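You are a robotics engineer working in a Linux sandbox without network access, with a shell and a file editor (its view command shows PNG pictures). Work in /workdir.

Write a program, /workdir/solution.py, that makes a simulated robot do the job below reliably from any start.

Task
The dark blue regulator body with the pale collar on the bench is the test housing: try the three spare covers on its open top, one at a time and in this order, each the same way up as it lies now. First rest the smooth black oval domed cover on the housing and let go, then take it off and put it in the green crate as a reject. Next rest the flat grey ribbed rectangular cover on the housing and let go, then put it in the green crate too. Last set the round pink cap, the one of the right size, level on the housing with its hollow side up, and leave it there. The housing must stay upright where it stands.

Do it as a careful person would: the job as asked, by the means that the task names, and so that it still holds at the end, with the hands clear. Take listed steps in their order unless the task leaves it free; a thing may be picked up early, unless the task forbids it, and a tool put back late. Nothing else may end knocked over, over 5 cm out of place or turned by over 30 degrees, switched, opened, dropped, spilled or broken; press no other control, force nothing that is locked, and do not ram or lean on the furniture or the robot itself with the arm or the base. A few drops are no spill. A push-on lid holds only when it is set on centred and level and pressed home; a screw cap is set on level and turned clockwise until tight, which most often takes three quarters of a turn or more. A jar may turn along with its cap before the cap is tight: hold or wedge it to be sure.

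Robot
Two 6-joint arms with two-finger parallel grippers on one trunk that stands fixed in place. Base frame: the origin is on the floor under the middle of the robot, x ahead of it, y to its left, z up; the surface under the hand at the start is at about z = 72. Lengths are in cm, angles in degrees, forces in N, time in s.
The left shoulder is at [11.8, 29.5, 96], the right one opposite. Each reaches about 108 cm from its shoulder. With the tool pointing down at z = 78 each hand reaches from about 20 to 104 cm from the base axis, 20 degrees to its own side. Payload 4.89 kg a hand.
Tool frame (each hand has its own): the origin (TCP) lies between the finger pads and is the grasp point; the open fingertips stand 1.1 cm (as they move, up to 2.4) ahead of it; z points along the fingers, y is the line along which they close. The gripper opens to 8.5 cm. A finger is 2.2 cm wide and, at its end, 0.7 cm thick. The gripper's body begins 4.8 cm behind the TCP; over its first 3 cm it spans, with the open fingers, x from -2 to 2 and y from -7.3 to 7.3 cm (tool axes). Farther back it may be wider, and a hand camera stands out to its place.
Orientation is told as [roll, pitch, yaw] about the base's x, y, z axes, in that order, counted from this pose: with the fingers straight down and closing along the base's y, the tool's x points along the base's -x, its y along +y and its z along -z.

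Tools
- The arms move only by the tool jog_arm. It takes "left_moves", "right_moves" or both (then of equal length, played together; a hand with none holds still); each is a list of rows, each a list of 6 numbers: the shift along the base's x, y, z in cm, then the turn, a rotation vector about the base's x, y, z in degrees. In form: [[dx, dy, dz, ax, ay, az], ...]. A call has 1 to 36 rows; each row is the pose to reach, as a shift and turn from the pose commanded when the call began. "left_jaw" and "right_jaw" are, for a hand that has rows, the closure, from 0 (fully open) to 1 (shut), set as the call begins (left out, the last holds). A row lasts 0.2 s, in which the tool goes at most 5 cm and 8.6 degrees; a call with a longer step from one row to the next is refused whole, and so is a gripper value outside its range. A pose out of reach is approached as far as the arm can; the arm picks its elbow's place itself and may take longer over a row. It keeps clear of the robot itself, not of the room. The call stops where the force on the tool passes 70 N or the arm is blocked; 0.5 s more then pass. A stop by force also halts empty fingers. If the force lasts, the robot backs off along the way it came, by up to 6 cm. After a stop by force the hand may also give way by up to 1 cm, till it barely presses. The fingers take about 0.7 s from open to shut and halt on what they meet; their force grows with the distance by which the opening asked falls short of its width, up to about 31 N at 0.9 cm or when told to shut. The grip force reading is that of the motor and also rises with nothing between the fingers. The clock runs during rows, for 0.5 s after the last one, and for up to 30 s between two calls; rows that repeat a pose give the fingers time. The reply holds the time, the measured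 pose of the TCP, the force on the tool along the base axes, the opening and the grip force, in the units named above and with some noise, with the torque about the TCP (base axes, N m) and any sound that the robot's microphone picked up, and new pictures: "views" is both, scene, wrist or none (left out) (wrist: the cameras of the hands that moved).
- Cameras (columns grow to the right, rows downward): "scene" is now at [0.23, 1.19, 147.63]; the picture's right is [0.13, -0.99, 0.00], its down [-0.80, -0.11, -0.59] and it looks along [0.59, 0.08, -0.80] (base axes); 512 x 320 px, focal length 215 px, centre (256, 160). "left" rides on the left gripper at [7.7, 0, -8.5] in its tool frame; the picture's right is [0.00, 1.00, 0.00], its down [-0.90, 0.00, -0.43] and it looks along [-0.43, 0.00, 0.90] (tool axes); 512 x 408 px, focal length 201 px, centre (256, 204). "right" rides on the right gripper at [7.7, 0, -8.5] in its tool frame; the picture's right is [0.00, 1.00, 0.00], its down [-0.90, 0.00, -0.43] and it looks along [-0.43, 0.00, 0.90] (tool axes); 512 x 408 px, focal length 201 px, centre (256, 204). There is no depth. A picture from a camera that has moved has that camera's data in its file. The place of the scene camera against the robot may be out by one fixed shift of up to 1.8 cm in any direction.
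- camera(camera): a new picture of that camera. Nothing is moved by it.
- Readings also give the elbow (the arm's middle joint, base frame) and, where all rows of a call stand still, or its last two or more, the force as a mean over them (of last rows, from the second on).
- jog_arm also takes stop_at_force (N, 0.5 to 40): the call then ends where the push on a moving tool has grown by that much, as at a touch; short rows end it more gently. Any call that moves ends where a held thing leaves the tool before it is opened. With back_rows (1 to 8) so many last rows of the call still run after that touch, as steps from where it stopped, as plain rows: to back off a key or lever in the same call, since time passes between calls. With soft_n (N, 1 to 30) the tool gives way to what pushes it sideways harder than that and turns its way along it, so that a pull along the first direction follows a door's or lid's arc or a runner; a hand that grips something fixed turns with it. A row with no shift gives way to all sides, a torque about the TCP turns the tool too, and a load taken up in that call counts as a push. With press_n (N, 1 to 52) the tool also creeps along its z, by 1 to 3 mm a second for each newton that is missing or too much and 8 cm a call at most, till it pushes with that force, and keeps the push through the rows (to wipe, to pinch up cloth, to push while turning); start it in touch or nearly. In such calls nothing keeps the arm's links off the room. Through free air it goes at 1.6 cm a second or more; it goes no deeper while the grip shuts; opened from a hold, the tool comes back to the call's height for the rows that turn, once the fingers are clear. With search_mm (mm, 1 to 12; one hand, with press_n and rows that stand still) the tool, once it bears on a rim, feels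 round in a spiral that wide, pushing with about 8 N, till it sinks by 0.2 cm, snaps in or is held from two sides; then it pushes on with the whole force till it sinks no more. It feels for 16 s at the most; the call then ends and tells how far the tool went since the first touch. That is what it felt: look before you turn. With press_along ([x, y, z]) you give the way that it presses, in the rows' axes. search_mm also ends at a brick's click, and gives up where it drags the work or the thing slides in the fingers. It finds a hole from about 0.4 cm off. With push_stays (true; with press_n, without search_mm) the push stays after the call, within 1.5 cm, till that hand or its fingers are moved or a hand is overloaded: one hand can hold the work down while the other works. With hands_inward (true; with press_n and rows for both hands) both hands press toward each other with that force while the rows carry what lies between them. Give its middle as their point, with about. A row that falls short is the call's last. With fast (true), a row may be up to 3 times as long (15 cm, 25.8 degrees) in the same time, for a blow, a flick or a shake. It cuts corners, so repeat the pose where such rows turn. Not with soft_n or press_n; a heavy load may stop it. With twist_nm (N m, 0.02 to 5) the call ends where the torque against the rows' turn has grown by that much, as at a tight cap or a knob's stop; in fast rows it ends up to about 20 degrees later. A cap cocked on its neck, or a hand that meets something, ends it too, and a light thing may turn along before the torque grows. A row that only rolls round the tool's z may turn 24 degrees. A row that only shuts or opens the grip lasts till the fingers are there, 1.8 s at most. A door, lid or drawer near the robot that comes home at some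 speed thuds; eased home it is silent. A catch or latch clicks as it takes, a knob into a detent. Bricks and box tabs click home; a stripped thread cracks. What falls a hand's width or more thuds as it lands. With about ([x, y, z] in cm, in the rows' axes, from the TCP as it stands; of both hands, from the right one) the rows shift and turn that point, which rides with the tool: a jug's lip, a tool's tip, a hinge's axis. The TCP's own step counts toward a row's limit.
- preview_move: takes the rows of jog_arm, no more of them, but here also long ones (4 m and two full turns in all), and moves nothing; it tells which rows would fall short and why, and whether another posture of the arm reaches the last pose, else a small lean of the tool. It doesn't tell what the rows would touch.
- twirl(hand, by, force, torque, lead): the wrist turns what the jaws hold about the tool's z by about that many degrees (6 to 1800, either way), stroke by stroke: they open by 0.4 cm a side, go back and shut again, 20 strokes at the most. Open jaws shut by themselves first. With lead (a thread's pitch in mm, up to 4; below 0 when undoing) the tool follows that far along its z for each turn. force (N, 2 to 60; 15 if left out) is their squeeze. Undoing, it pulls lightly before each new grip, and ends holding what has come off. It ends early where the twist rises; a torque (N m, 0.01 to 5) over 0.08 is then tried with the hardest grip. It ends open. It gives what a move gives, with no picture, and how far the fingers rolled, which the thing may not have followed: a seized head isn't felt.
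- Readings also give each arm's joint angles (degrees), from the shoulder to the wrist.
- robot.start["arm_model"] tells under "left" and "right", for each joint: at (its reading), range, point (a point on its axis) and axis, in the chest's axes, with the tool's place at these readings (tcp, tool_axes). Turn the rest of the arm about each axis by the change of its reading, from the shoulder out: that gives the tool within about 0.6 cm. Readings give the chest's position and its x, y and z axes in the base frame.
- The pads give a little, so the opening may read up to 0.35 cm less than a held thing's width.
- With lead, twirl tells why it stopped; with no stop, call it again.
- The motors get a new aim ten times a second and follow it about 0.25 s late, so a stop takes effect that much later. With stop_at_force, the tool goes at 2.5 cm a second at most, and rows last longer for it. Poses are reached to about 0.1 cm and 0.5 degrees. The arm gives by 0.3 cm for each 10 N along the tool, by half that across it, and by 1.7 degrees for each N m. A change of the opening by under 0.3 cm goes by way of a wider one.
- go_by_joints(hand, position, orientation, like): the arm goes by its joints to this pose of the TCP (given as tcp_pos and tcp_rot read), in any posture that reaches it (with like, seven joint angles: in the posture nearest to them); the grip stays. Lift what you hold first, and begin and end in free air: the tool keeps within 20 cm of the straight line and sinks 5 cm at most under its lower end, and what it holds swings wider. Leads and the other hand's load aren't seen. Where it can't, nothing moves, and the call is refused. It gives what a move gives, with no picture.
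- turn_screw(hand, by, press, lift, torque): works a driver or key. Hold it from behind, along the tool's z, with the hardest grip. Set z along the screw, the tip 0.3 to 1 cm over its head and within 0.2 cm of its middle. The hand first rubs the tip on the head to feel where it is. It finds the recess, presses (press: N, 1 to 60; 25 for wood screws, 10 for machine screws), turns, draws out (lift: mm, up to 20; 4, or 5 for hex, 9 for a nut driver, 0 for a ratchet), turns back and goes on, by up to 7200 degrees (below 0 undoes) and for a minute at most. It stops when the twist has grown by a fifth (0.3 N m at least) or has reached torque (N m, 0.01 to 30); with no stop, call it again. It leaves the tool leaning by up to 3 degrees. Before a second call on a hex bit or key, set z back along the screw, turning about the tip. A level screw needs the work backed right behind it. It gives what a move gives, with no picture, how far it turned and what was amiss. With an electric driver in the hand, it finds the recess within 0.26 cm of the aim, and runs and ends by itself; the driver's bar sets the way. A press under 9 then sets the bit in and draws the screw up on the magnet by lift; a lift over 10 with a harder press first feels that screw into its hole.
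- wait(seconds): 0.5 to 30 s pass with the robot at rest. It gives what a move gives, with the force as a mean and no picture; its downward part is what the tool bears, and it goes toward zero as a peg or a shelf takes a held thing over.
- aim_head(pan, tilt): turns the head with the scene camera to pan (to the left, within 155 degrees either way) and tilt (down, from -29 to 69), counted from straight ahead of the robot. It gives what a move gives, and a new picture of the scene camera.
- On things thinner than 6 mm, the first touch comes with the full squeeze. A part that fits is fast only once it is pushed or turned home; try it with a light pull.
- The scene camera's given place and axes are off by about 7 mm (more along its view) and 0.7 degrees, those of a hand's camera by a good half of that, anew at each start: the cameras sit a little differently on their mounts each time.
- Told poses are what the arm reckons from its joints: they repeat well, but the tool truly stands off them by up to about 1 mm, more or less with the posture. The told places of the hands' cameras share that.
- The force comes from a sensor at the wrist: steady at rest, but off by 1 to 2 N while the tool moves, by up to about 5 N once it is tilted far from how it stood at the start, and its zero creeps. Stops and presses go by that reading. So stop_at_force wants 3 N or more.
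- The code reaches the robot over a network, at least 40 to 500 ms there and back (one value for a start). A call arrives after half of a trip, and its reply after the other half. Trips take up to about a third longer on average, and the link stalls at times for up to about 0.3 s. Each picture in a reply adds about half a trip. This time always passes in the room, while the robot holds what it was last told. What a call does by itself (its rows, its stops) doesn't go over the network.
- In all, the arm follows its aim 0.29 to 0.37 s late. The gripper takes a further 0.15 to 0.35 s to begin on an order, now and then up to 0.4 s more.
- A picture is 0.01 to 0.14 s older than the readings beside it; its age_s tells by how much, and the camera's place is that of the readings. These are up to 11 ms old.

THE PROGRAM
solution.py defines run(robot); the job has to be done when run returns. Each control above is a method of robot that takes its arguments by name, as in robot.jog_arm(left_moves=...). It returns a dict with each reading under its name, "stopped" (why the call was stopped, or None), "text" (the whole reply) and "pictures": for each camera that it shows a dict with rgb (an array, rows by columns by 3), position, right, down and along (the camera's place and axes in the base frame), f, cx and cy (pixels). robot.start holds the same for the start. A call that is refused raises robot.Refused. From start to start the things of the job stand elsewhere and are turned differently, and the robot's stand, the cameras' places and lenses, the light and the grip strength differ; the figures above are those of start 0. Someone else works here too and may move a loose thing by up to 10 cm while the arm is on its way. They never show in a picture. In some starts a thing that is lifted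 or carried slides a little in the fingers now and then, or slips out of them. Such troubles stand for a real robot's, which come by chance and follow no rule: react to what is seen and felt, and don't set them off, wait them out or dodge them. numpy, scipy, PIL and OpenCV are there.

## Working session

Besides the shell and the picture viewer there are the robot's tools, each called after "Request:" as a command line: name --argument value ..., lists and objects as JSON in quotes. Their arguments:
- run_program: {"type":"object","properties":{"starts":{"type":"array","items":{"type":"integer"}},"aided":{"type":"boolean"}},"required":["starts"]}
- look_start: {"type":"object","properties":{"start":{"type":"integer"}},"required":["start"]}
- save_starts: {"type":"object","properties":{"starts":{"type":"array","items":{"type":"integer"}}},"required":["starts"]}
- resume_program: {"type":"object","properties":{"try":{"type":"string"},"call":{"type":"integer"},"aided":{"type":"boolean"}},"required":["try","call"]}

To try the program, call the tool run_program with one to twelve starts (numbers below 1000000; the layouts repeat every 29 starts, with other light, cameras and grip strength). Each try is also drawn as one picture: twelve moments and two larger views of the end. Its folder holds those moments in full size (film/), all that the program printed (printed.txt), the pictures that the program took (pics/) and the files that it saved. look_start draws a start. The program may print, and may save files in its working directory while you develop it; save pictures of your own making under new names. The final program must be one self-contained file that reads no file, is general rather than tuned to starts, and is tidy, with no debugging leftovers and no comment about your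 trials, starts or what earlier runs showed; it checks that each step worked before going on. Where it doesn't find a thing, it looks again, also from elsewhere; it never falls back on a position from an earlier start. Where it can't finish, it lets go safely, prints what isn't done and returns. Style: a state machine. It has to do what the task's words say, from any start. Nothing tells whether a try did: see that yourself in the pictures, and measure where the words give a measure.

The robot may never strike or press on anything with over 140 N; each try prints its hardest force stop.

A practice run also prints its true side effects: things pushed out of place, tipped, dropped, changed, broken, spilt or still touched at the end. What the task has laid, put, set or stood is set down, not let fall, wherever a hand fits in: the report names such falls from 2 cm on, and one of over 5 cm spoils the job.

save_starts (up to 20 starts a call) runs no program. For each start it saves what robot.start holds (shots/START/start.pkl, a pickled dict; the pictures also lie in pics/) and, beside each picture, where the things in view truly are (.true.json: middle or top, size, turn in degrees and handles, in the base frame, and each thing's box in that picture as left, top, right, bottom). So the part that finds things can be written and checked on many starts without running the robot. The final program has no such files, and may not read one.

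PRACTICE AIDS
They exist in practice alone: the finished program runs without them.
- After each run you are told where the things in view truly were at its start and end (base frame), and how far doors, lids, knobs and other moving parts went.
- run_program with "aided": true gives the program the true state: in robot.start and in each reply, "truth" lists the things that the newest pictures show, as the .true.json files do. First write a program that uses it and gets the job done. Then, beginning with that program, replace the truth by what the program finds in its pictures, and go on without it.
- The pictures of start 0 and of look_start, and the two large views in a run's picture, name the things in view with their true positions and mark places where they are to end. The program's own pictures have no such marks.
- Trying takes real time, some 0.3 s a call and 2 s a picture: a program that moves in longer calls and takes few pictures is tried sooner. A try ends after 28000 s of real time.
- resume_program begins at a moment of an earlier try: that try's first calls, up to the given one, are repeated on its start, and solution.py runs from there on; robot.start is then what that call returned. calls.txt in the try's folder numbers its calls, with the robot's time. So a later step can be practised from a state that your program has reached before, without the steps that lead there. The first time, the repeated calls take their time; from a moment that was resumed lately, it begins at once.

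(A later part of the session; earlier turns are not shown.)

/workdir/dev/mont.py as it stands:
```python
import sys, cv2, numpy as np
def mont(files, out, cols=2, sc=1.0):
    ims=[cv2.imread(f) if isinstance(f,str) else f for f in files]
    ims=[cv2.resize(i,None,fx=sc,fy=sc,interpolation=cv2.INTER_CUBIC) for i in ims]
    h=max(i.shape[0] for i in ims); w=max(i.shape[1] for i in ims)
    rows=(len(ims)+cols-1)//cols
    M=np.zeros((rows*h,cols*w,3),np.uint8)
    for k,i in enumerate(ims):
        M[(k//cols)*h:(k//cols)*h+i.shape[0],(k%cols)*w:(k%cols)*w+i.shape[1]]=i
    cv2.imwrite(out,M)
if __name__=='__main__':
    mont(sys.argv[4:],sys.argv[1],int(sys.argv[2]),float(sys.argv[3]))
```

View /workdir/dev/a.png

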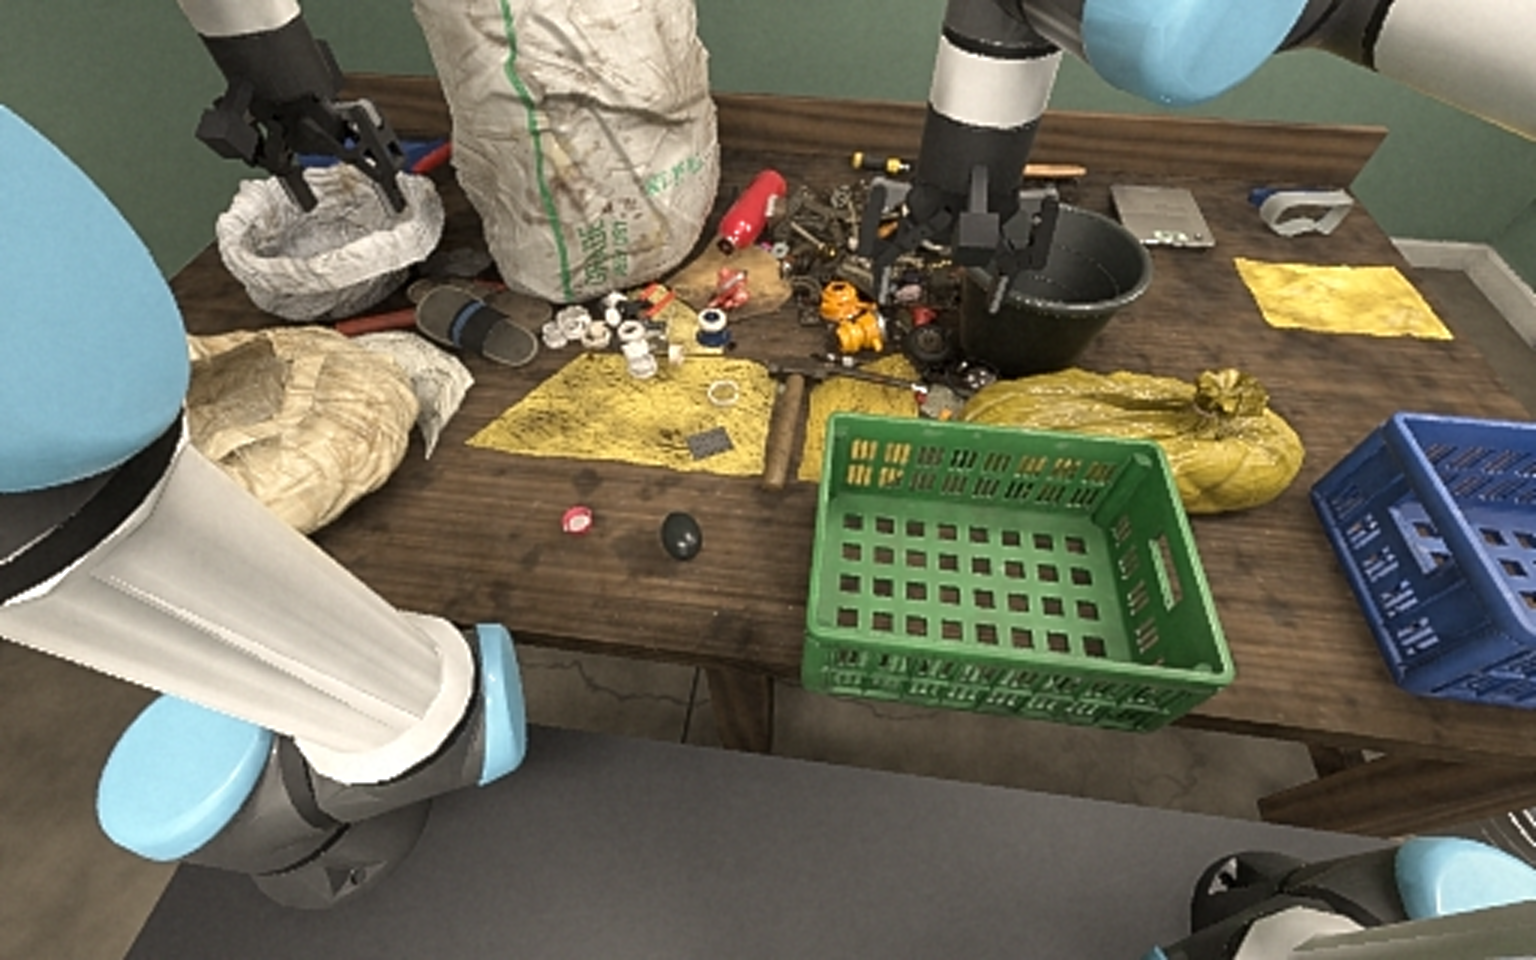

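View /workdir/dev/b.png

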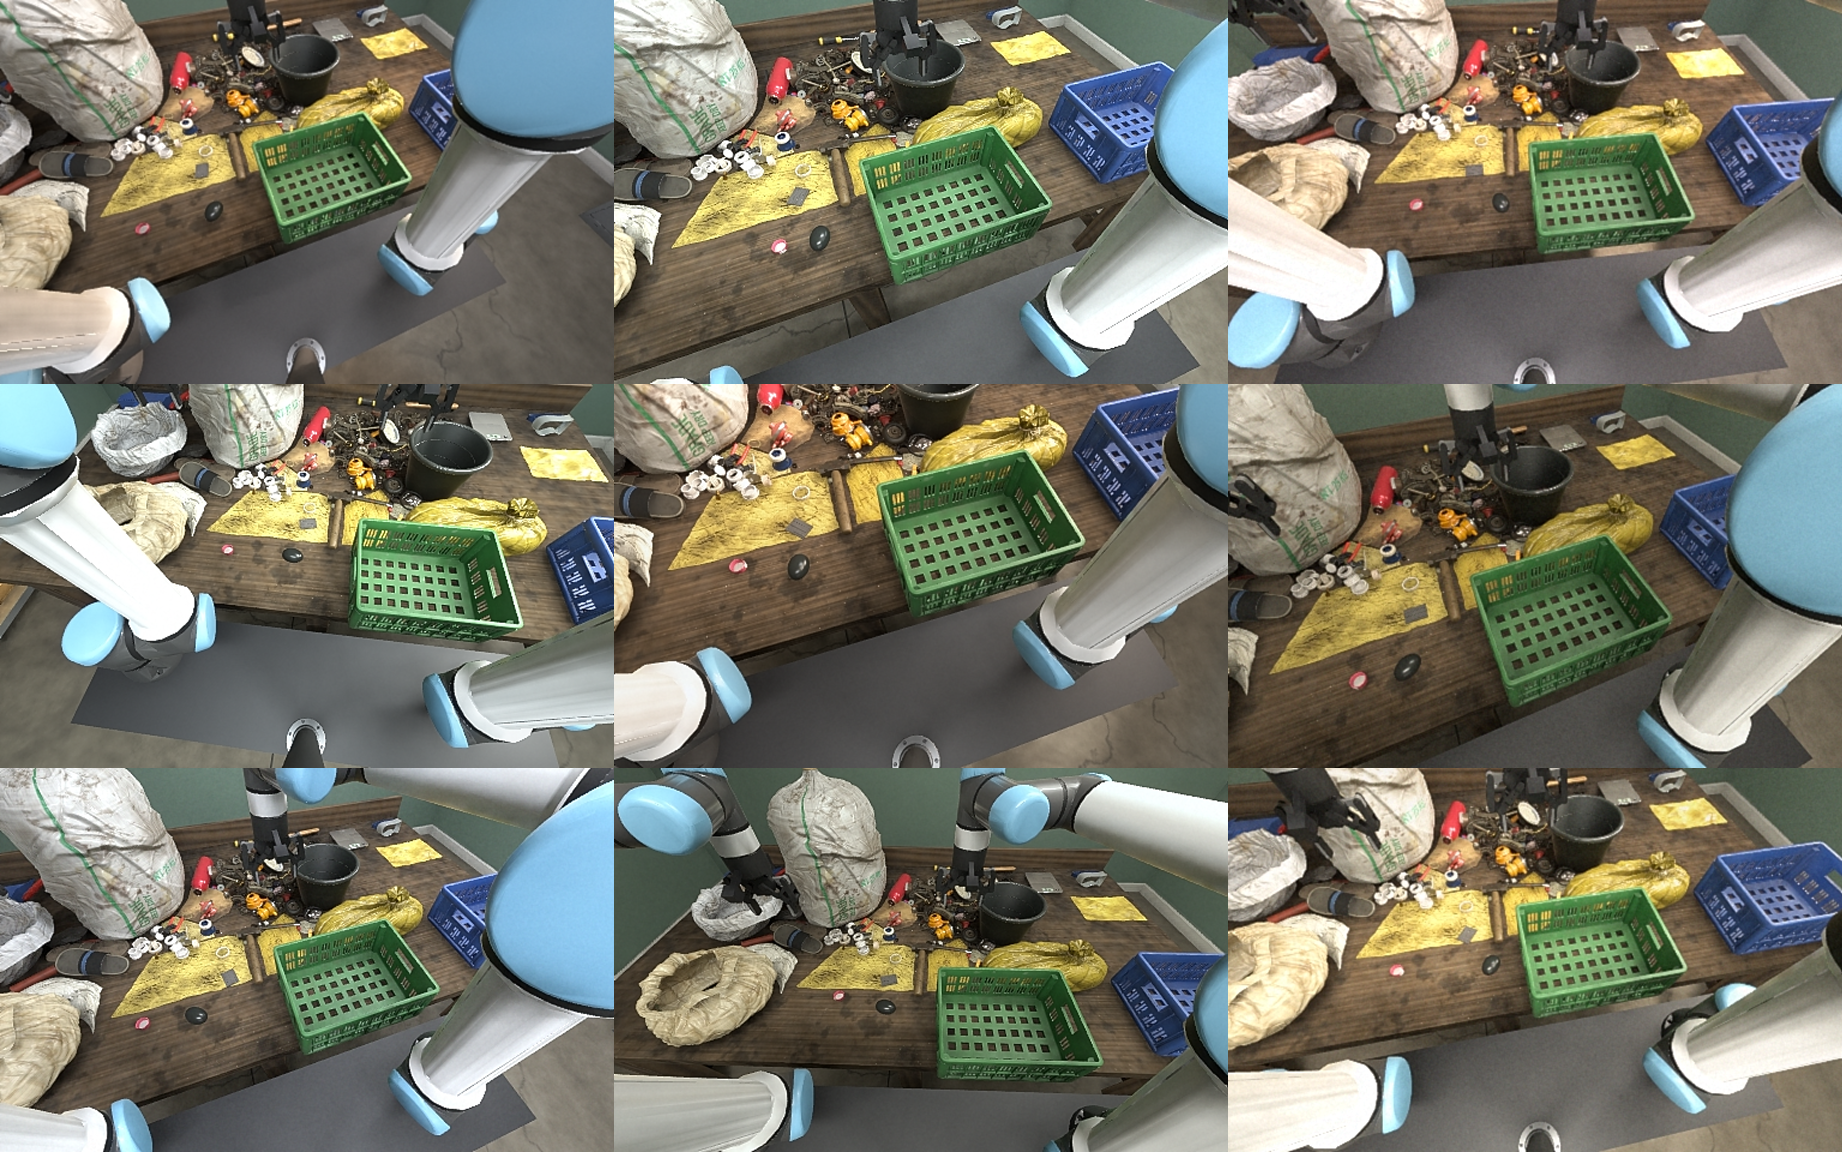

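```bash
cd /workdir; cat > dev/lib.py <<'E'
import numpy as np, pickle
from scipy.spatial.transform import Rotation as Rot
R0=np.diag([-1.,1,-1])
def rot_of(rpy): return Rot.from_euler('xyz',rpy,degrees=True).as_matrix()@R0
class Arm:
    def __init__(s,robot,side):
        s.r=robot; s.side=side; s.last=robot.start
        s.p=np.array(robot.start[side+'_tcp_pos']); s.R=rot_of(robot.start[side+'_tcp_rot'])
    def move(s,p=None,R=None,jaw=None,step=4.5,views=None,hold=0,**kw):
        p=s.p if p is None else np.array(p,float); R=s.R if R is None else R
        d=p-s.p; rv=Rot.from_matrix(R@s.R.T).as_rotvec(degrees=True)
        n=max(1,int(np.ceil(max(np.linalg.norm(d)/step,np.linalg.norm(rv)/8))))
        rows=[list(np.r_[d,rv]*(i+1)/n) for i in range(n)]
        rows+= [rows[-1]]*hold
        a={s.side+'_moves':[[float(x) for x in r] for r in rows]}
        if jaw is not None: a[s.side+'_jaw']=jaw
        if views: a['views']=views
        o=s.r.jog_arm(**a,**kw); s.last=o
        if o['stopped']:
            print('stopped',o['stopped'])
            s.p=np.array(o[s.side+'_tcp_pos']); s.R=rot_of(o[s.side+'_tcp_rot'])
        else: s.p=p; s.R=R
        return o
    def rep(s,tag=''):
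        o=s.last; k=s.side
        print(tag,'t',o['time_s'],'cmd',np.round(s.p,2),o[k+'_tcp_pos'],o[k+'_tcp_rot'],'F',o[k+'_ft_force'],'gap',o[k+'_finger_gap'],o[k+'_grasp_force'])
def truth(o,name):
    for t in o.get('truth',[]) if isinstance(o.get('truth'),list) else o['truth']['things']:
        if t['name'].startswith(name): return t
E
cat dev/lib.py > solution.py; cat >> solution.py <<'E'
def run(robot):
    print(str(robot.start['truth'])[:300])
    L=Arm(robot,'left'); Rr=Arm(robot,'right')
    Rr.move([45,-60,120]); Rr.rep('right')
    shots=[]
    for name in ['bottle','domed','ribbed','regul']:
        c=np.array(truth(robot.start,name)['centre'])
        L.move([c[0],c[1],92],rot_of([0,0,0]))
        for (off,rpy) in [((5,0,6),(0,0,0)),((1,0,5),(0,0,0)),((-2,0,5),(0,-35,0))]:
            L.move(c+off,rot_of(rpy),hold=2); L.rep(name)
            o=robot.camera(camera='left'); shots.append((name,o['pictures']['left'],truth(o,name)))
        L.move([c[0],c[1],92],rot_of([0,0,0]))
    print(L.last['text'])
    print(o['text'])
    o=robot.camera(camera='scene')
    pickle.dump(shots,open('shots.pkl','wb'))
E
```

```text
(no output)
```

Request:
run_program --starts '[2]' --aided true

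```text
start 2: the program ran to its end; ended at 55 s after 34 calls; force stops 0; side effects: none; picture: runs/003_start2/film.png
truly, at the start (base frame, cm): domed plastic cover middle [46.1, 11.7, 73.4], turned -21.0 degrees; regulator body middle [86.4, 17.2, 74.6], turned -100.0 degrees; crate plastic top [40.5, -24.1, 73.2], turned -90.0 degrees; ribbed plastic cover middle [62.5, 15.6, 72.6], turned -32.0 degrees; bottle cap middle [47.0, 22.3, 72.8], turned -143.0 degrees; green crate middle [40.5, -24.1, 80.5], turned -90.0 degrees; broken plastic housing middle [69.9, -22.0, 73.4], turned 156.0 degrees; yellow sack end middle [71.7, -9.9, 72.2], turned -90.0 degrees
truly, at the end (base frame, cm): domed plastic cover middle [46.1, 11.7, 73.4], turned -21.0 degrees; regulator body middle [86.4, 17.2, 74.6], turned -100.0 degrees; crate plastic top [40.5, -24.1, 73.2], turned -90.0 degrees; ribbed plastic cover middle [62.5, 15.6, 72.6], turned -32.0 degrees; bottle cap middle [47.0, 22.3, 72.8], turned -143.0 degrees; plastic collar middle [86.4, 17.2, 76.2], turned -100.0 degrees; regulator cover middle [96.8, 16.5, 77.6], turned 40.0 degrees; red regulator knob middle [93.2, 15.8, 74.1], turned to -0.0 degrees (shut 0.0, open 90.0); gas regulator middle [94.9, 15.1, 75.0], turned 40.0 degrees; threaded plastic ring middle [79.0, 22.0, 74.1], turned -1.0 degrees; hex nut middle [84.6, 13.5, 72.3], turned -62.0 degrees; valve spindle middle [87.7, 25.2, 73.2], turned -89.0 degrees; broken plastic housing middle [86.3, 27.6, 73.8], turned -99.0 degrees; threaded plastic ring middle [83.8, 27.3, 73.0], turned -92.0 degrees; zinc shard middle [93.1, 11.1, 72.5], turned -80.0 degrees; torn strip of sacking middle [90.4, 25.5, 72.2], turned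 -90.0 degrees
truly, parts that move: pliers handle turns from 0 (shut) to 28 (open) degrees: 0 at the start, 0 to 0 on the way, 0 at the end; red regulator knob turns from 0 (shut) to 90 (open) degrees: -0 at the start, -0 to -0 on the way, -0 at the end
[{'name': 'domed plastic cover', 'centre': [46.1, 11.7, 73.4], 'size': [8.0, 7.8, 2.8], 'yaw': -21.0, 'tilt': 0, 'foot_top_z': [72.0, 74.8]}, {'name': 'regulator body', 'centre': [86.4, 17.2, 74.6], 'size': [6.2, 6.0, 4.5], 'yaw': -100.0, 'tilt': 0, 'foot_top_z': [72.4, 76.9]}, {'name': 'crate plast
right t 3.0 cmd [ 45. -60. 120.] [44.93, -59.98, 119.97] [0.2, -0.2, 0.0] F [0.2, 0.2, 0.0] gap 8.52 0.1
bottle t 8.0 cmd [52.  22.3 78.8] [51.96, 22.27, 78.75] [0.0, 0.0, -0.1] F [0.7, -0.9, 0.5] gap 8.52 0.0
bottle t 10.4 cmd [48.  22.3 77.8] [47.95, 22.29, 77.8] [0.0, 0.0, -0.1] F [0.9, -0.2, 0.4] gap 8.52 0.0
bottle t 13.6 cmd [45.  22.3 77.8] [45.03, 22.34, 77.77] [0.1, -34.9, -0.2] F [-1.1, 0.8, 1.1] gap 8.52 0.2
domed t 20.4 cmd [51.1 11.7 79.4] [51.08, 11.74, 79.36] [0.2, 0.0, -0.2] F [0.3, -0.6, 0.3] gap 8.52 0.0
domed t 22.8 cmd [47.1 11.7 78.4] [47.1, 11.71, 78.4] [0.2, 0.0, -0.2] F [0.5, -0.1, 0.4] gap 8.52 0.0
domed t 26.0 cmd [44.1 11.7 78.4] [44.07, 11.74, 78.36] [-0.1, -35.1, -0.1] F [-1.0, 0.7, 1.1] gap 8.52 0.0
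ribbed t 33.2 cmd [67.5 15.6 78.6] [67.51, 15.6, 78.6] [-0.1, 0.0, 0.1] F [0.1, -0.3, 0.1] gap 8.52 0.0
ribbed t 35.6 cmd [63.5 15.6 77.6] [63.52, 15.66, 77.61] [-0.1, 0.0, 0.1] F [0.6, -0.3, 0.5] gap 8.52 0.0
ribbed t 38.7 cmd [60.5 15.6 77.6] [60.5, 15.61, 77.6] [-0.1, -34.9, 0.0] F [-0.7, 0.3, 0.7] gap 8.52 0.0
regul t 46.1 cmd [91.4 17.2 80.6] [91.37, 17.21, 80.59] [-0.1, 0.1, 0.0] F [0.4, 0.0, 0.9] gap 8.52 0.0
regul t 48.6 cmd [87.4 17.2 79.6] [87.36, 17.19, 79.64] [-0.1, 0.1, 0.0] F [0.5, -0.3, 0.3] gap 8.52 0.0
regul t 51.8 cmd [84.4 17.2 79.6] [84.38, 17.22, 79.6] [0.0, -35.0, -0.2] F [-0.8, -0.1, 1.0] gap 8.52 0.0
time_s: 54.6
left_tcp_pos: [86.36, 17.26, 92.02]
left_tcp_rot: [0.0, 0.0, 0.0]
left_ft_force: [0.8, 0.1, 0.3]
left_torque: [-0.01, 0.11, 0.0]
left_finger_gap: 8.52
left_grasp_force: 0.1
left_joint angles: [7.9, 53.5, 0.0, 44.0, 97.4, 90.0, 7.9]
left_elbow: [39.7, 36.6, 121.3]
right_tcp_pos: [44.97, -60.0, 119.97]
right_tcp_rot: [0.0, -0.1, 0.0]
right_ft_force: [0.1, -0.1, -0.1]
right_torque: [-0.01, 0.02, -0.01]
right_finger_gap: 8.52
right_grasp_force: 0.0
right_joint angles: [-43.0, -10.7, 0.0, 91.3, 80.6, 89.9, -43.0]
right_elbow: [0.69, -36.11, 137.8]
left joints allow a turn about the tool's z of: [180.0, -160.0]
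chest position: [-0.01, -0.0, 96.0]
chest axes: [[1.0, 0.0, 0.0], [0.0, 1.0, -0.0001], [0.0, 0.0001, 1.0]]
head pan, tilt: [-20.3, 53.7]
taken
```

```bash
cd /workdir; ls runs/003_start2 runs/003_start2/pics; python3 dev/mont.py dev/a.png 3 1.2 runs/003_start2/pics/*_left.png
```

```text
runs/003_start2:
calls.txt
film
film.png
pics
printed.txt
shots.pkl
solution.py

runs/003_start2/pics:
000_left.json
000_left.png
000_right.json
000_right.png
000_scene.json
000_scene.png
005_left.json
005_left.png
007_left.json
007_left.png
010_left.json
010_left.png
015_left.json
015_left.png
018_left.json
018_left.png
020_left.json
020_left.png
025_left.json
025_left.png
028_left.json
028_left.png
030_left.json
030_left.png
035_left.json
035_left.png
038_left.json
038_left.png
041_left.json
041_left.png
043_scene.json
043_scene.png
```

View /workdir/dev/a.png

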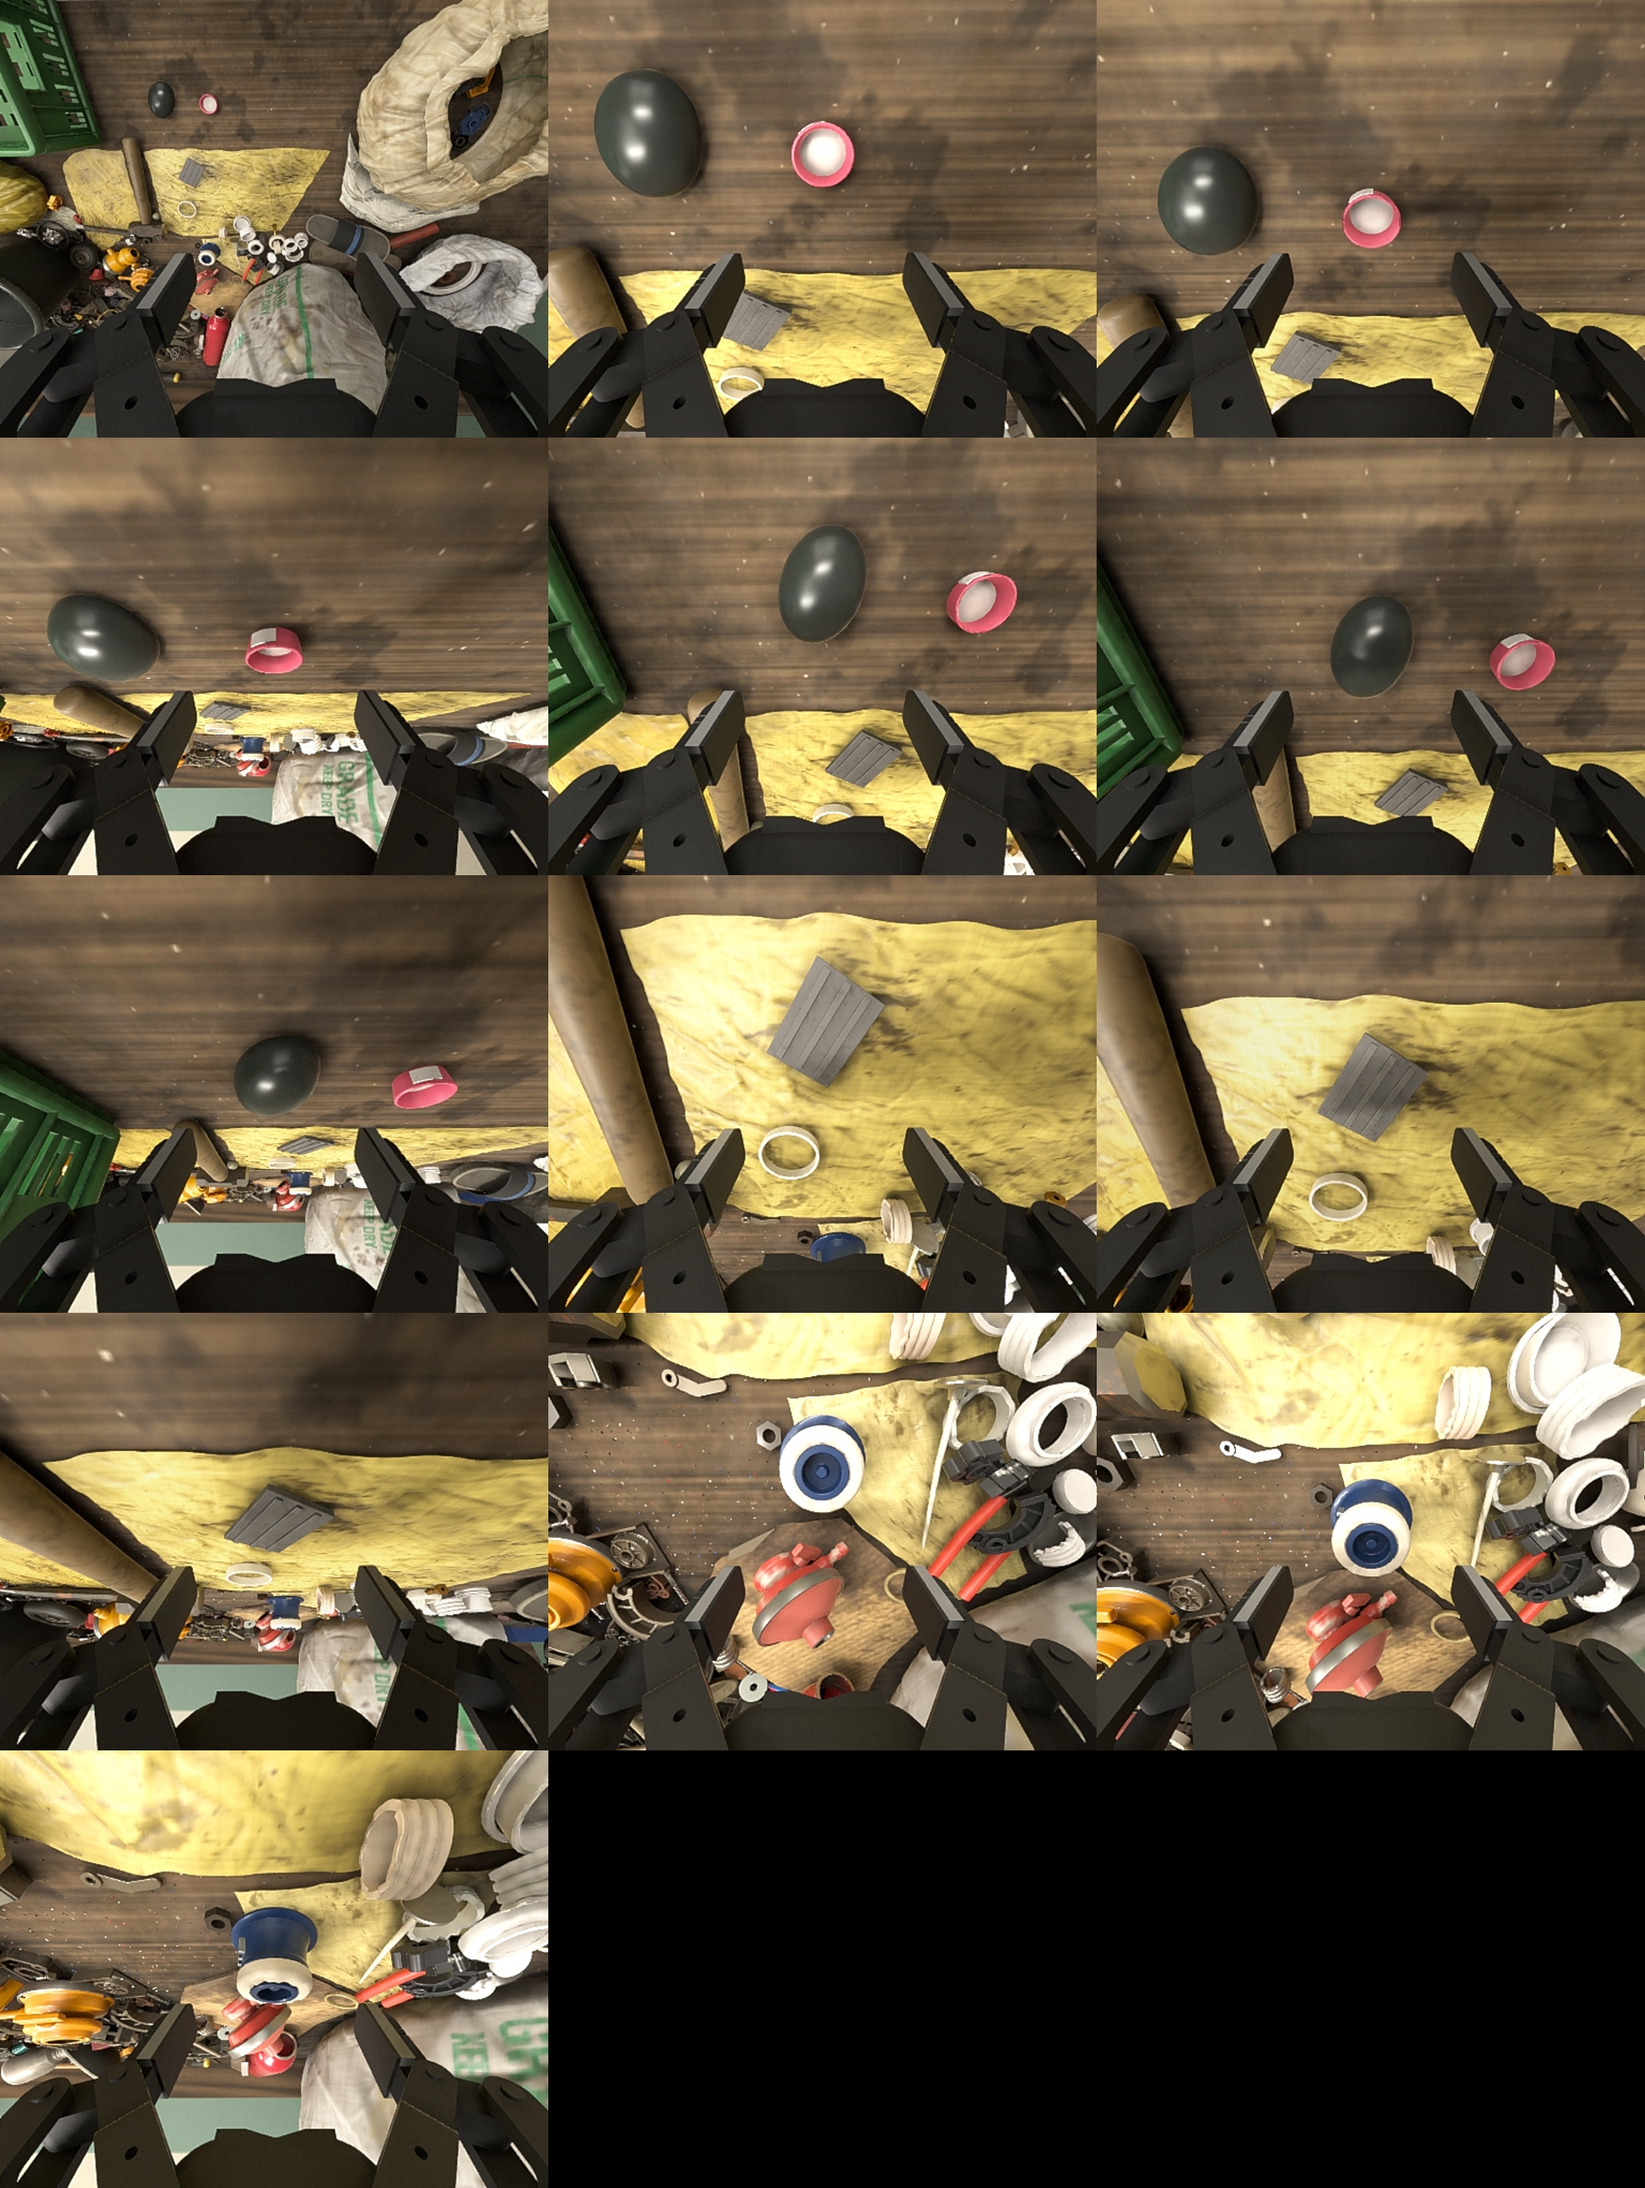

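View /workdir/runs/003_start2/film.png

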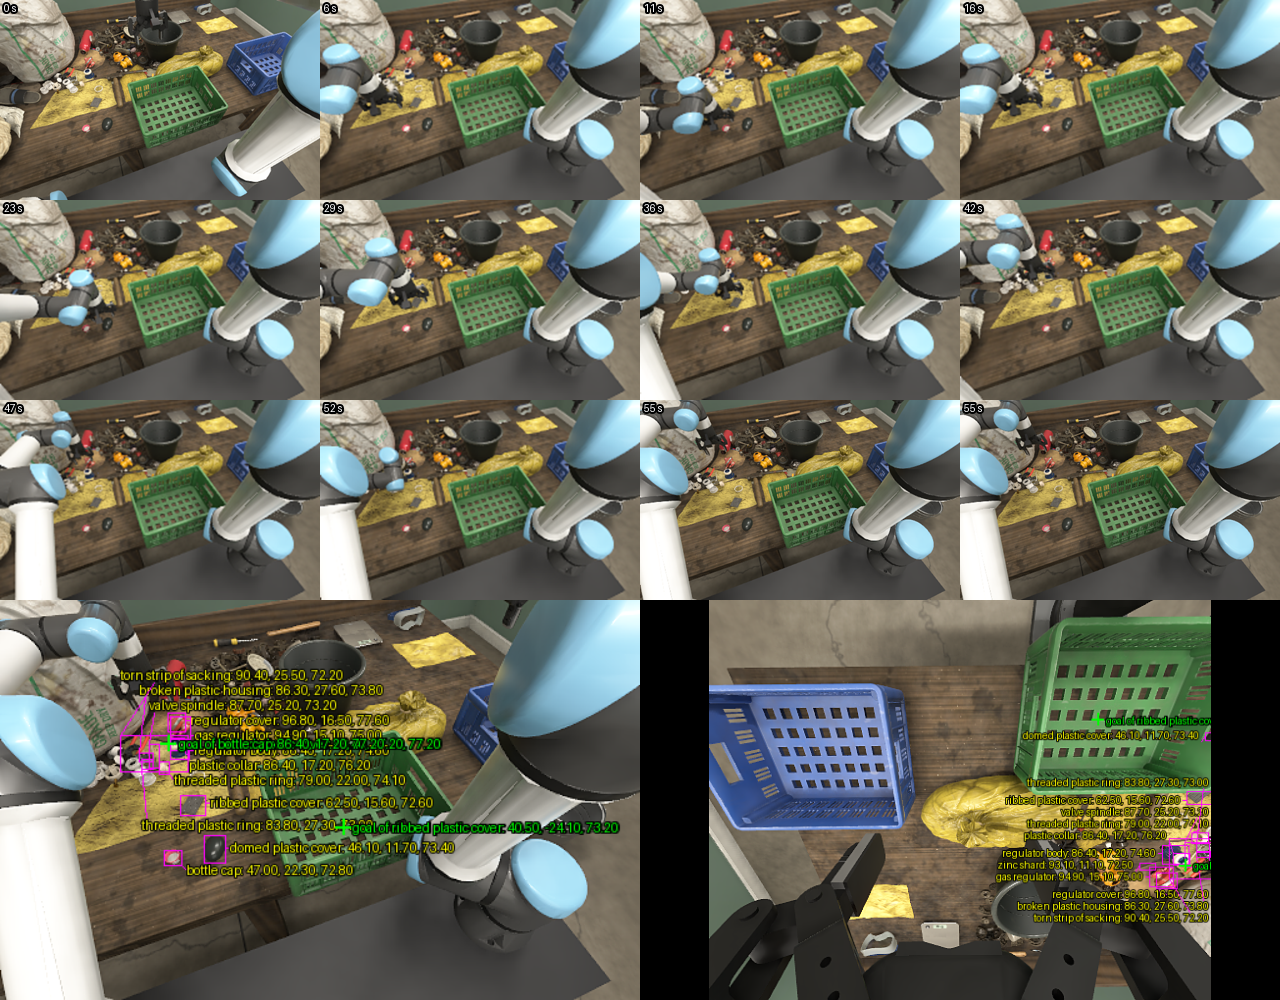

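```bash
cd /workdir; cat > dev/geo.py <<'E'
import numpy as np, cv2, json
def load(f):
    d=json.load(open(f.replace('.png','.json')))
    d={k:(np.array(v) if isinstance(v,list) else v) for k,v in d.items()}
    d['rgb']=cv2.imread(f)[:,:,::-1].copy(); return d
def proj(p,P):
    d=np.asarray(P,float)-p['position']; z=d@p['along']
    return np.stack([p['cx']+p['f']*(d@p['right'])/z, p['cy']+p['f']*(d@p['down'])/z],-1)
def ortho(p,c,z,half=5,res=0.02,grid=True):
    n=int(2*half/res); a=(np.arange(n)-n/2)*res
    X,Y=np.meshgrid(c[0]+a,c[1]+a,indexing='ij')
    uv=proj(p,np.stack([X,Y,np.full_like(X,z)],-1)).astype(np.float32)-0.5
    im=cv2.remap(p['rgb'],uv[...,0],uv[...,1],cv2.INTER_CUBIC)[:,:,::-1].copy()
    if grid:
        for i in range(-int(half),int(half)+1):
            for j in range(-int(half),int(half)+1):
                cv2.circle(im,(int(n/2+j/res),int(n/2+i/res)),2 if i or j else 3,(0,255,0) if i or j else (0,0,255),-1)
    return im
E
cat > dev/t1.py <<'E'
import pickle,sys; sys.path.insert(0,'dev')
from geo import *; from mont import mont
S=pickle.load(open('runs/003_start2/shots.pkl','rb'))
ims=[]
for i,z in [(0,73.6),(3,72.3),(6,72.8),(9,76.9)]:
    ims.append(ortho(S[i][1],S[i][2]['centre'],z,half=4.5))
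for i in [2,5,8,11]:
    p=S[i][1]; u,v=proj(p,S[i][2]['centre']).astype(int)
    ims.append(cv2.resize(p['rgb'][v-56:v+56,u-56:u+56,::-1][::-1,::-1],None,fx=4,fy=4,interpolation=cv2.INTER_CUBIC))
mont(ims,'dev/a.png',4)
E
python3 dev/t1.py
```

```text
(no output)
```

View /workdir/dev/a.png

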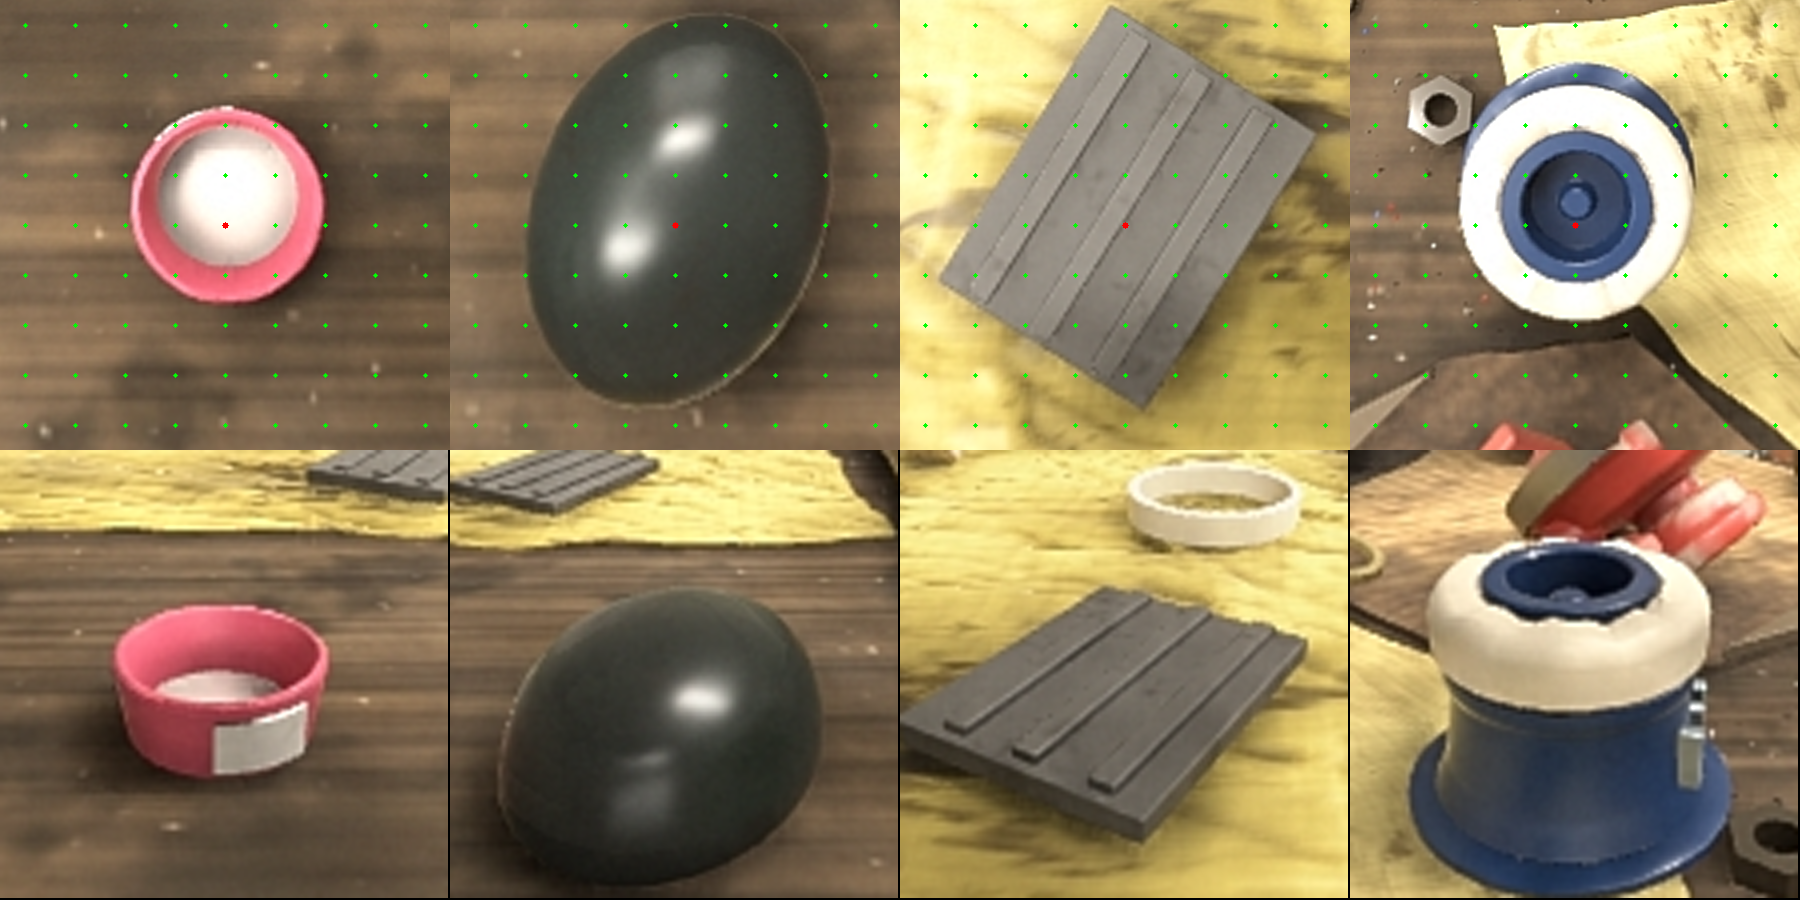

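```bash
cd /workdir; cat dev/lib.py > solution.py; cat >> solution.py <<'E'
def tip(gap): return 1.1+np.sqrt(5.75**2-(3.7-(8.5-gap)/2)**2)-4.4
def jaw(gap): return float(np.clip(1-gap/8.5,0,1))
def run(robot):
    L=Arm(robot,'left'); Rr=Arm(robot,'right')
    Rr.move([45,-60,120])
    def see(name):
        o=robot.camera(camera='left'); t=truth(o,name); print('   truth',t); 
        for n in ('regulator body','plastic collar'):
            print('        ',truth(o,n))
        return t
    def touch(dz,step=0.1):
        o=L.move(L.p-[0,0,dz],step=step,stop_at_force=3); L.rep('touch'); return o
    H=np.array(truth(robot.start,'regulator body')['centre']); C=np.array(truth(robot.start,'green crate')['centre'])
    for k,(name,w) in enumerate([('domed',5.5),('ribbed',4.8),('bottle',3.8)]):
        t=truth(robot.start,name); c=np.array(t['centre'])
        L.move([c[0],c[1],95],rot_of([0,0,0]),jaw=jaw(w+1.6)); L.rep('over')
        t=see(name); c=np.array(t['centre']); yaw=(t['yaw']+90)%180-90 if name!='bottle' else 0
        R=rot_of([0,0,yaw]); g=L.last['left_finger_gap']; z0=t['foot_top_z'][0]
        L.move([c[0],c[1],z0+tip(g)+0.8],R); L.rep('low'); see(name)
        touch(1.5); print('expected',z0+tip(g))
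        zg=z0+tip(w)+0.08
        L.move([c[0],c[1],zg],R); L.move(jaw=1.0); L.rep('grip'); see(name)
        L.move([c[0],c[1],zg+7]); L.rep('lift'); see(name)
        R=rot_of([0,0,0])
        L.move([H[0],H[1],zg+7],R); L.move([H[0],H[1],zg-z0+77.6]); L.rep('above'); see(name)
        touch(2.5); see(name)
        zp=L.p[2]+0.1
        L.move([H[0],H[1],zp],R)
        L.move(jaw=jaw(w+1.6)); L.rep('open'); see(name)
        L.move([H[0],H[1],zp+6]); t=see(name)
        L.move([H[0]-3,H[1],zp+4],rot_of([0,-40,0])); see(name)
        L.move([H[0],H[1],zp+6],R)
        if name=='bottle': break
        c=np.array(t['centre']); zg2=t['foot_top_z'][0]+tip(w)-0.3
        L.move([c[0],c[1],zg2]); L.move(jaw=1.0); L.rep('regrip'); see(name)
        L.move([c[0],c[1],96]); L.move([C[0]+3,C[1]+(6 if k else -6),96]); L.move([L.p[0],L.p[1],73.2+tip(w)+1]); L.rep('in crate'); see(name)
        touch(2)
        L.move(L.p+[0,0,0.2],R);L.move(jaw=jaw(w+1.6)); L.move([L.p[0],L.p[1],96]); see(name)
    L.move([60,30,105])
E
```

```text
(no output)
```

Request:
run_program --starts '[2]' --aided true

```text
start 2: the program ran to its end; ended at 152 s after 95 calls; force stops 0; side effects: nut big was pushed out of place; crate plastic was pushed out of place; picture: runs/004_start2/film.png
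truly, at the start (base frame, cm): domed plastic cover middle [46.1, 11.7, 73.4], turned -21.0 degrees; regulator body middle [86.4, 17.2, 74.6], turned -100.0 degrees; crate plastic top [40.5, -24.1, 73.2], turned -90.0 degrees; ribbed plastic cover middle [62.5, 15.6, 72.6], turned -32.0 degrees; bottle cap middle [47.0, 22.3, 72.8], turned -143.0 degrees; green crate middle [40.5, -24.1, 80.5], turned -90.0 degrees; broken plastic housing middle [69.9, -22.0, 73.4], turned 156.0 degrees; yellow sack end middle [71.7, -9.9, 72.2], turned -90.0 degrees
truly, at the end (base frame, cm): domed plastic cover middle [46.6, -17.5, 74.6], turned -3.0 degrees; regulator body middle [86.8, 17.2, 74.6], turned -100.0 degrees; crate plastic top [44.1, -10.5, 73.2], turned -93.0 degrees; ribbed plastic cover middle [40.8, -18.5, 74.5], turned 8.0 degrees; bottle cap middle [86.4, 17.3, 77.7], turned -143.0 degrees; trodden yellow sack middle [69.1, 30.8, 72.2], turned -86.0 degrees; plastic cap middle [76.9, 30.3, 73.2], turned 145.0 degrees; threaded plastic ring middle [79.9, 30.5, 74.3], turned -11.0 degrees; threaded plastic ring middle [79.5, 25.6, 74.1], turned 4.0 degrees; plastic ring middle [73.6, 16.0, 72.8], turned -92.0 degrees; rubber diaphragm middle [82.4, 33.8, 73.7], turned -78.0 degrees; plastic collar middle [84.6, 31.3, 74.0], turned -96.0 degrees; valve spindle middle [88.1, 25.2, 73.2], turned -89.0 degrees; threaded plastic ring middle [84.1, 27.3, 73.0], turned -92.0 degrees; threaded plastic ring middle [83.4, 41.4, 74.2], turned -147.0 degrees; plastic collar middle [83.8, 37.7, 72.7], turned -87.0 degrees
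truly, parts that move: red regulator knob turns from 0 (shut) to 90 (open) degrees: -0 at the start, -0 to -0 on the way, -0 at the end
[86.4, 17.2, 78.4], 'size': [3.8, 3.7, 1.6], 'yaw': -143.0, 'tilt': 0, 'foot_top_z': [77.6, 79.2]}
         {'name': 'regulator body', 'centre': [86.8, 17.2, 74.6], 'size': [6.2, 6.0, 4.5], 'yaw': -100.0, 'tilt': 0, 'foot_top_z': [72.4, 76.9]}
         {'name': 'plastic collar', 'centre': [86.8, 17.2, 76.2], 'size': [4.8, 4.8, 1.2], 'yaw': -100.0, 'tilt': 0, 'foot_top_z': [75.6, 76.8]}
stopped stopped in row 9 (left hand): the force on the tool changed by as much as was asked; the commanded pose now lies on the row's line, as far along as the tool got
touch t 137.6 cmd [86.4  17.17 79.26] [86.4, 17.17, 79.26] [-0.1, 0.0, -0.1] F [0.3, -0.4, 0.4] gap 3.77 35.7
   truth {'name': 'bottle cap', 'centre': [86.4, 17.2, 77.7], 'size': [3.8, 3.7, 1.6], 'yaw': -143.0, 'tilt': 0, 'foot_top_z': [76.9, 78.5]}
         {'name': 'regulator body', 'centre': [86.8, 17.2, 74.6], 'size': [6.2, 6.0, 4.5], 'yaw': -100.0, 'tilt': 0, 'foot_top_z': [72.4, 76.9]}
         {'name': 'plastic collar', 'centre': [86.8, 17.2, 76.2], 'size': [4.8, 4.8, 1.2], 'yaw': -100.0, 'tilt': 0, 'foot_top_z': [75.6, 76.8]}
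open t 141.5 cmd [86.4  17.2  79.36] [86.4, 17.22, 79.32] [-0.1, 0.0, -0.1] F [0.5, -0.4, 0.4] gap 5.35 0.1
   truth {'name': 'bottle cap', 'centre': [86.4, 17.3, 77.7], 'size': [3.8, 3.7, 1.6], 'yaw': -143.0, 'tilt': 0, 'foot_top_z': [76.9, 78.5]}
         {'name': 'regulator body', 'centre': [86.8, 17.2, 74.6], 'size': [6.2, 6.0, 4.5], 'yaw': -100.0, 'tilt': 0, 'foot_top_z': [72.4, 76.9]}
         {'name': 'plastic collar', 'centre': [86.8, 17.2, 76.2], 'size': [4.8, 4.8, 1.2], 'yaw': -100.0, 'tilt': 0, 'foot_top_z': [75.6, 76.8]}
   truth {'name': 'bottle cap', 'centre': [86.4, 17.3, 77.7], 'size': [3.8, 3.7, 1.6], 'yaw': -143.0, 'tilt': 0, 'foot_top_z': [76.9, 78.5]}
         {'name': 'regulator body', 'centre': [86.8, 17.2, 74.6], 'size': [6.2, 6.0, 4.5], 'yaw': -100.0, 'tilt': 0, 'foot_top_z': [72.4, 76.9]}
         {'name': 'plastic collar', 'centre': [86.8, 17.2, 76.2], 'size': [4.8, 4.8, 1.2], 'yaw': -100.0, 'tilt': 0, 'foot_top_z': [75.6, 76.8]}
   truth {'name': 'bottle cap', 'centre': [86.4, 17.3, 77.7], 'size': [3.8, 3.7, 1.6], 'yaw': -143.0, 'tilt': 0, 'foot_top_z': [76.9, 78.5]}
         {'name': 'regulator body', 'centre': [86.8, 17.2, 74.6], 'size': [6.2, 6.0, 4.5], 'yaw': -100.0, 'tilt': 0, 'foot_top_z': [72.4, 76.9]}
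         {'name': 'plastic collar', 'centre': [86.8, 17.2, 76.2], 'size': [4.8, 4.8, 1.2], 'yaw': -100.0, 'tilt': 0, 'foot_top_z': [75.6, 76.8]}
```

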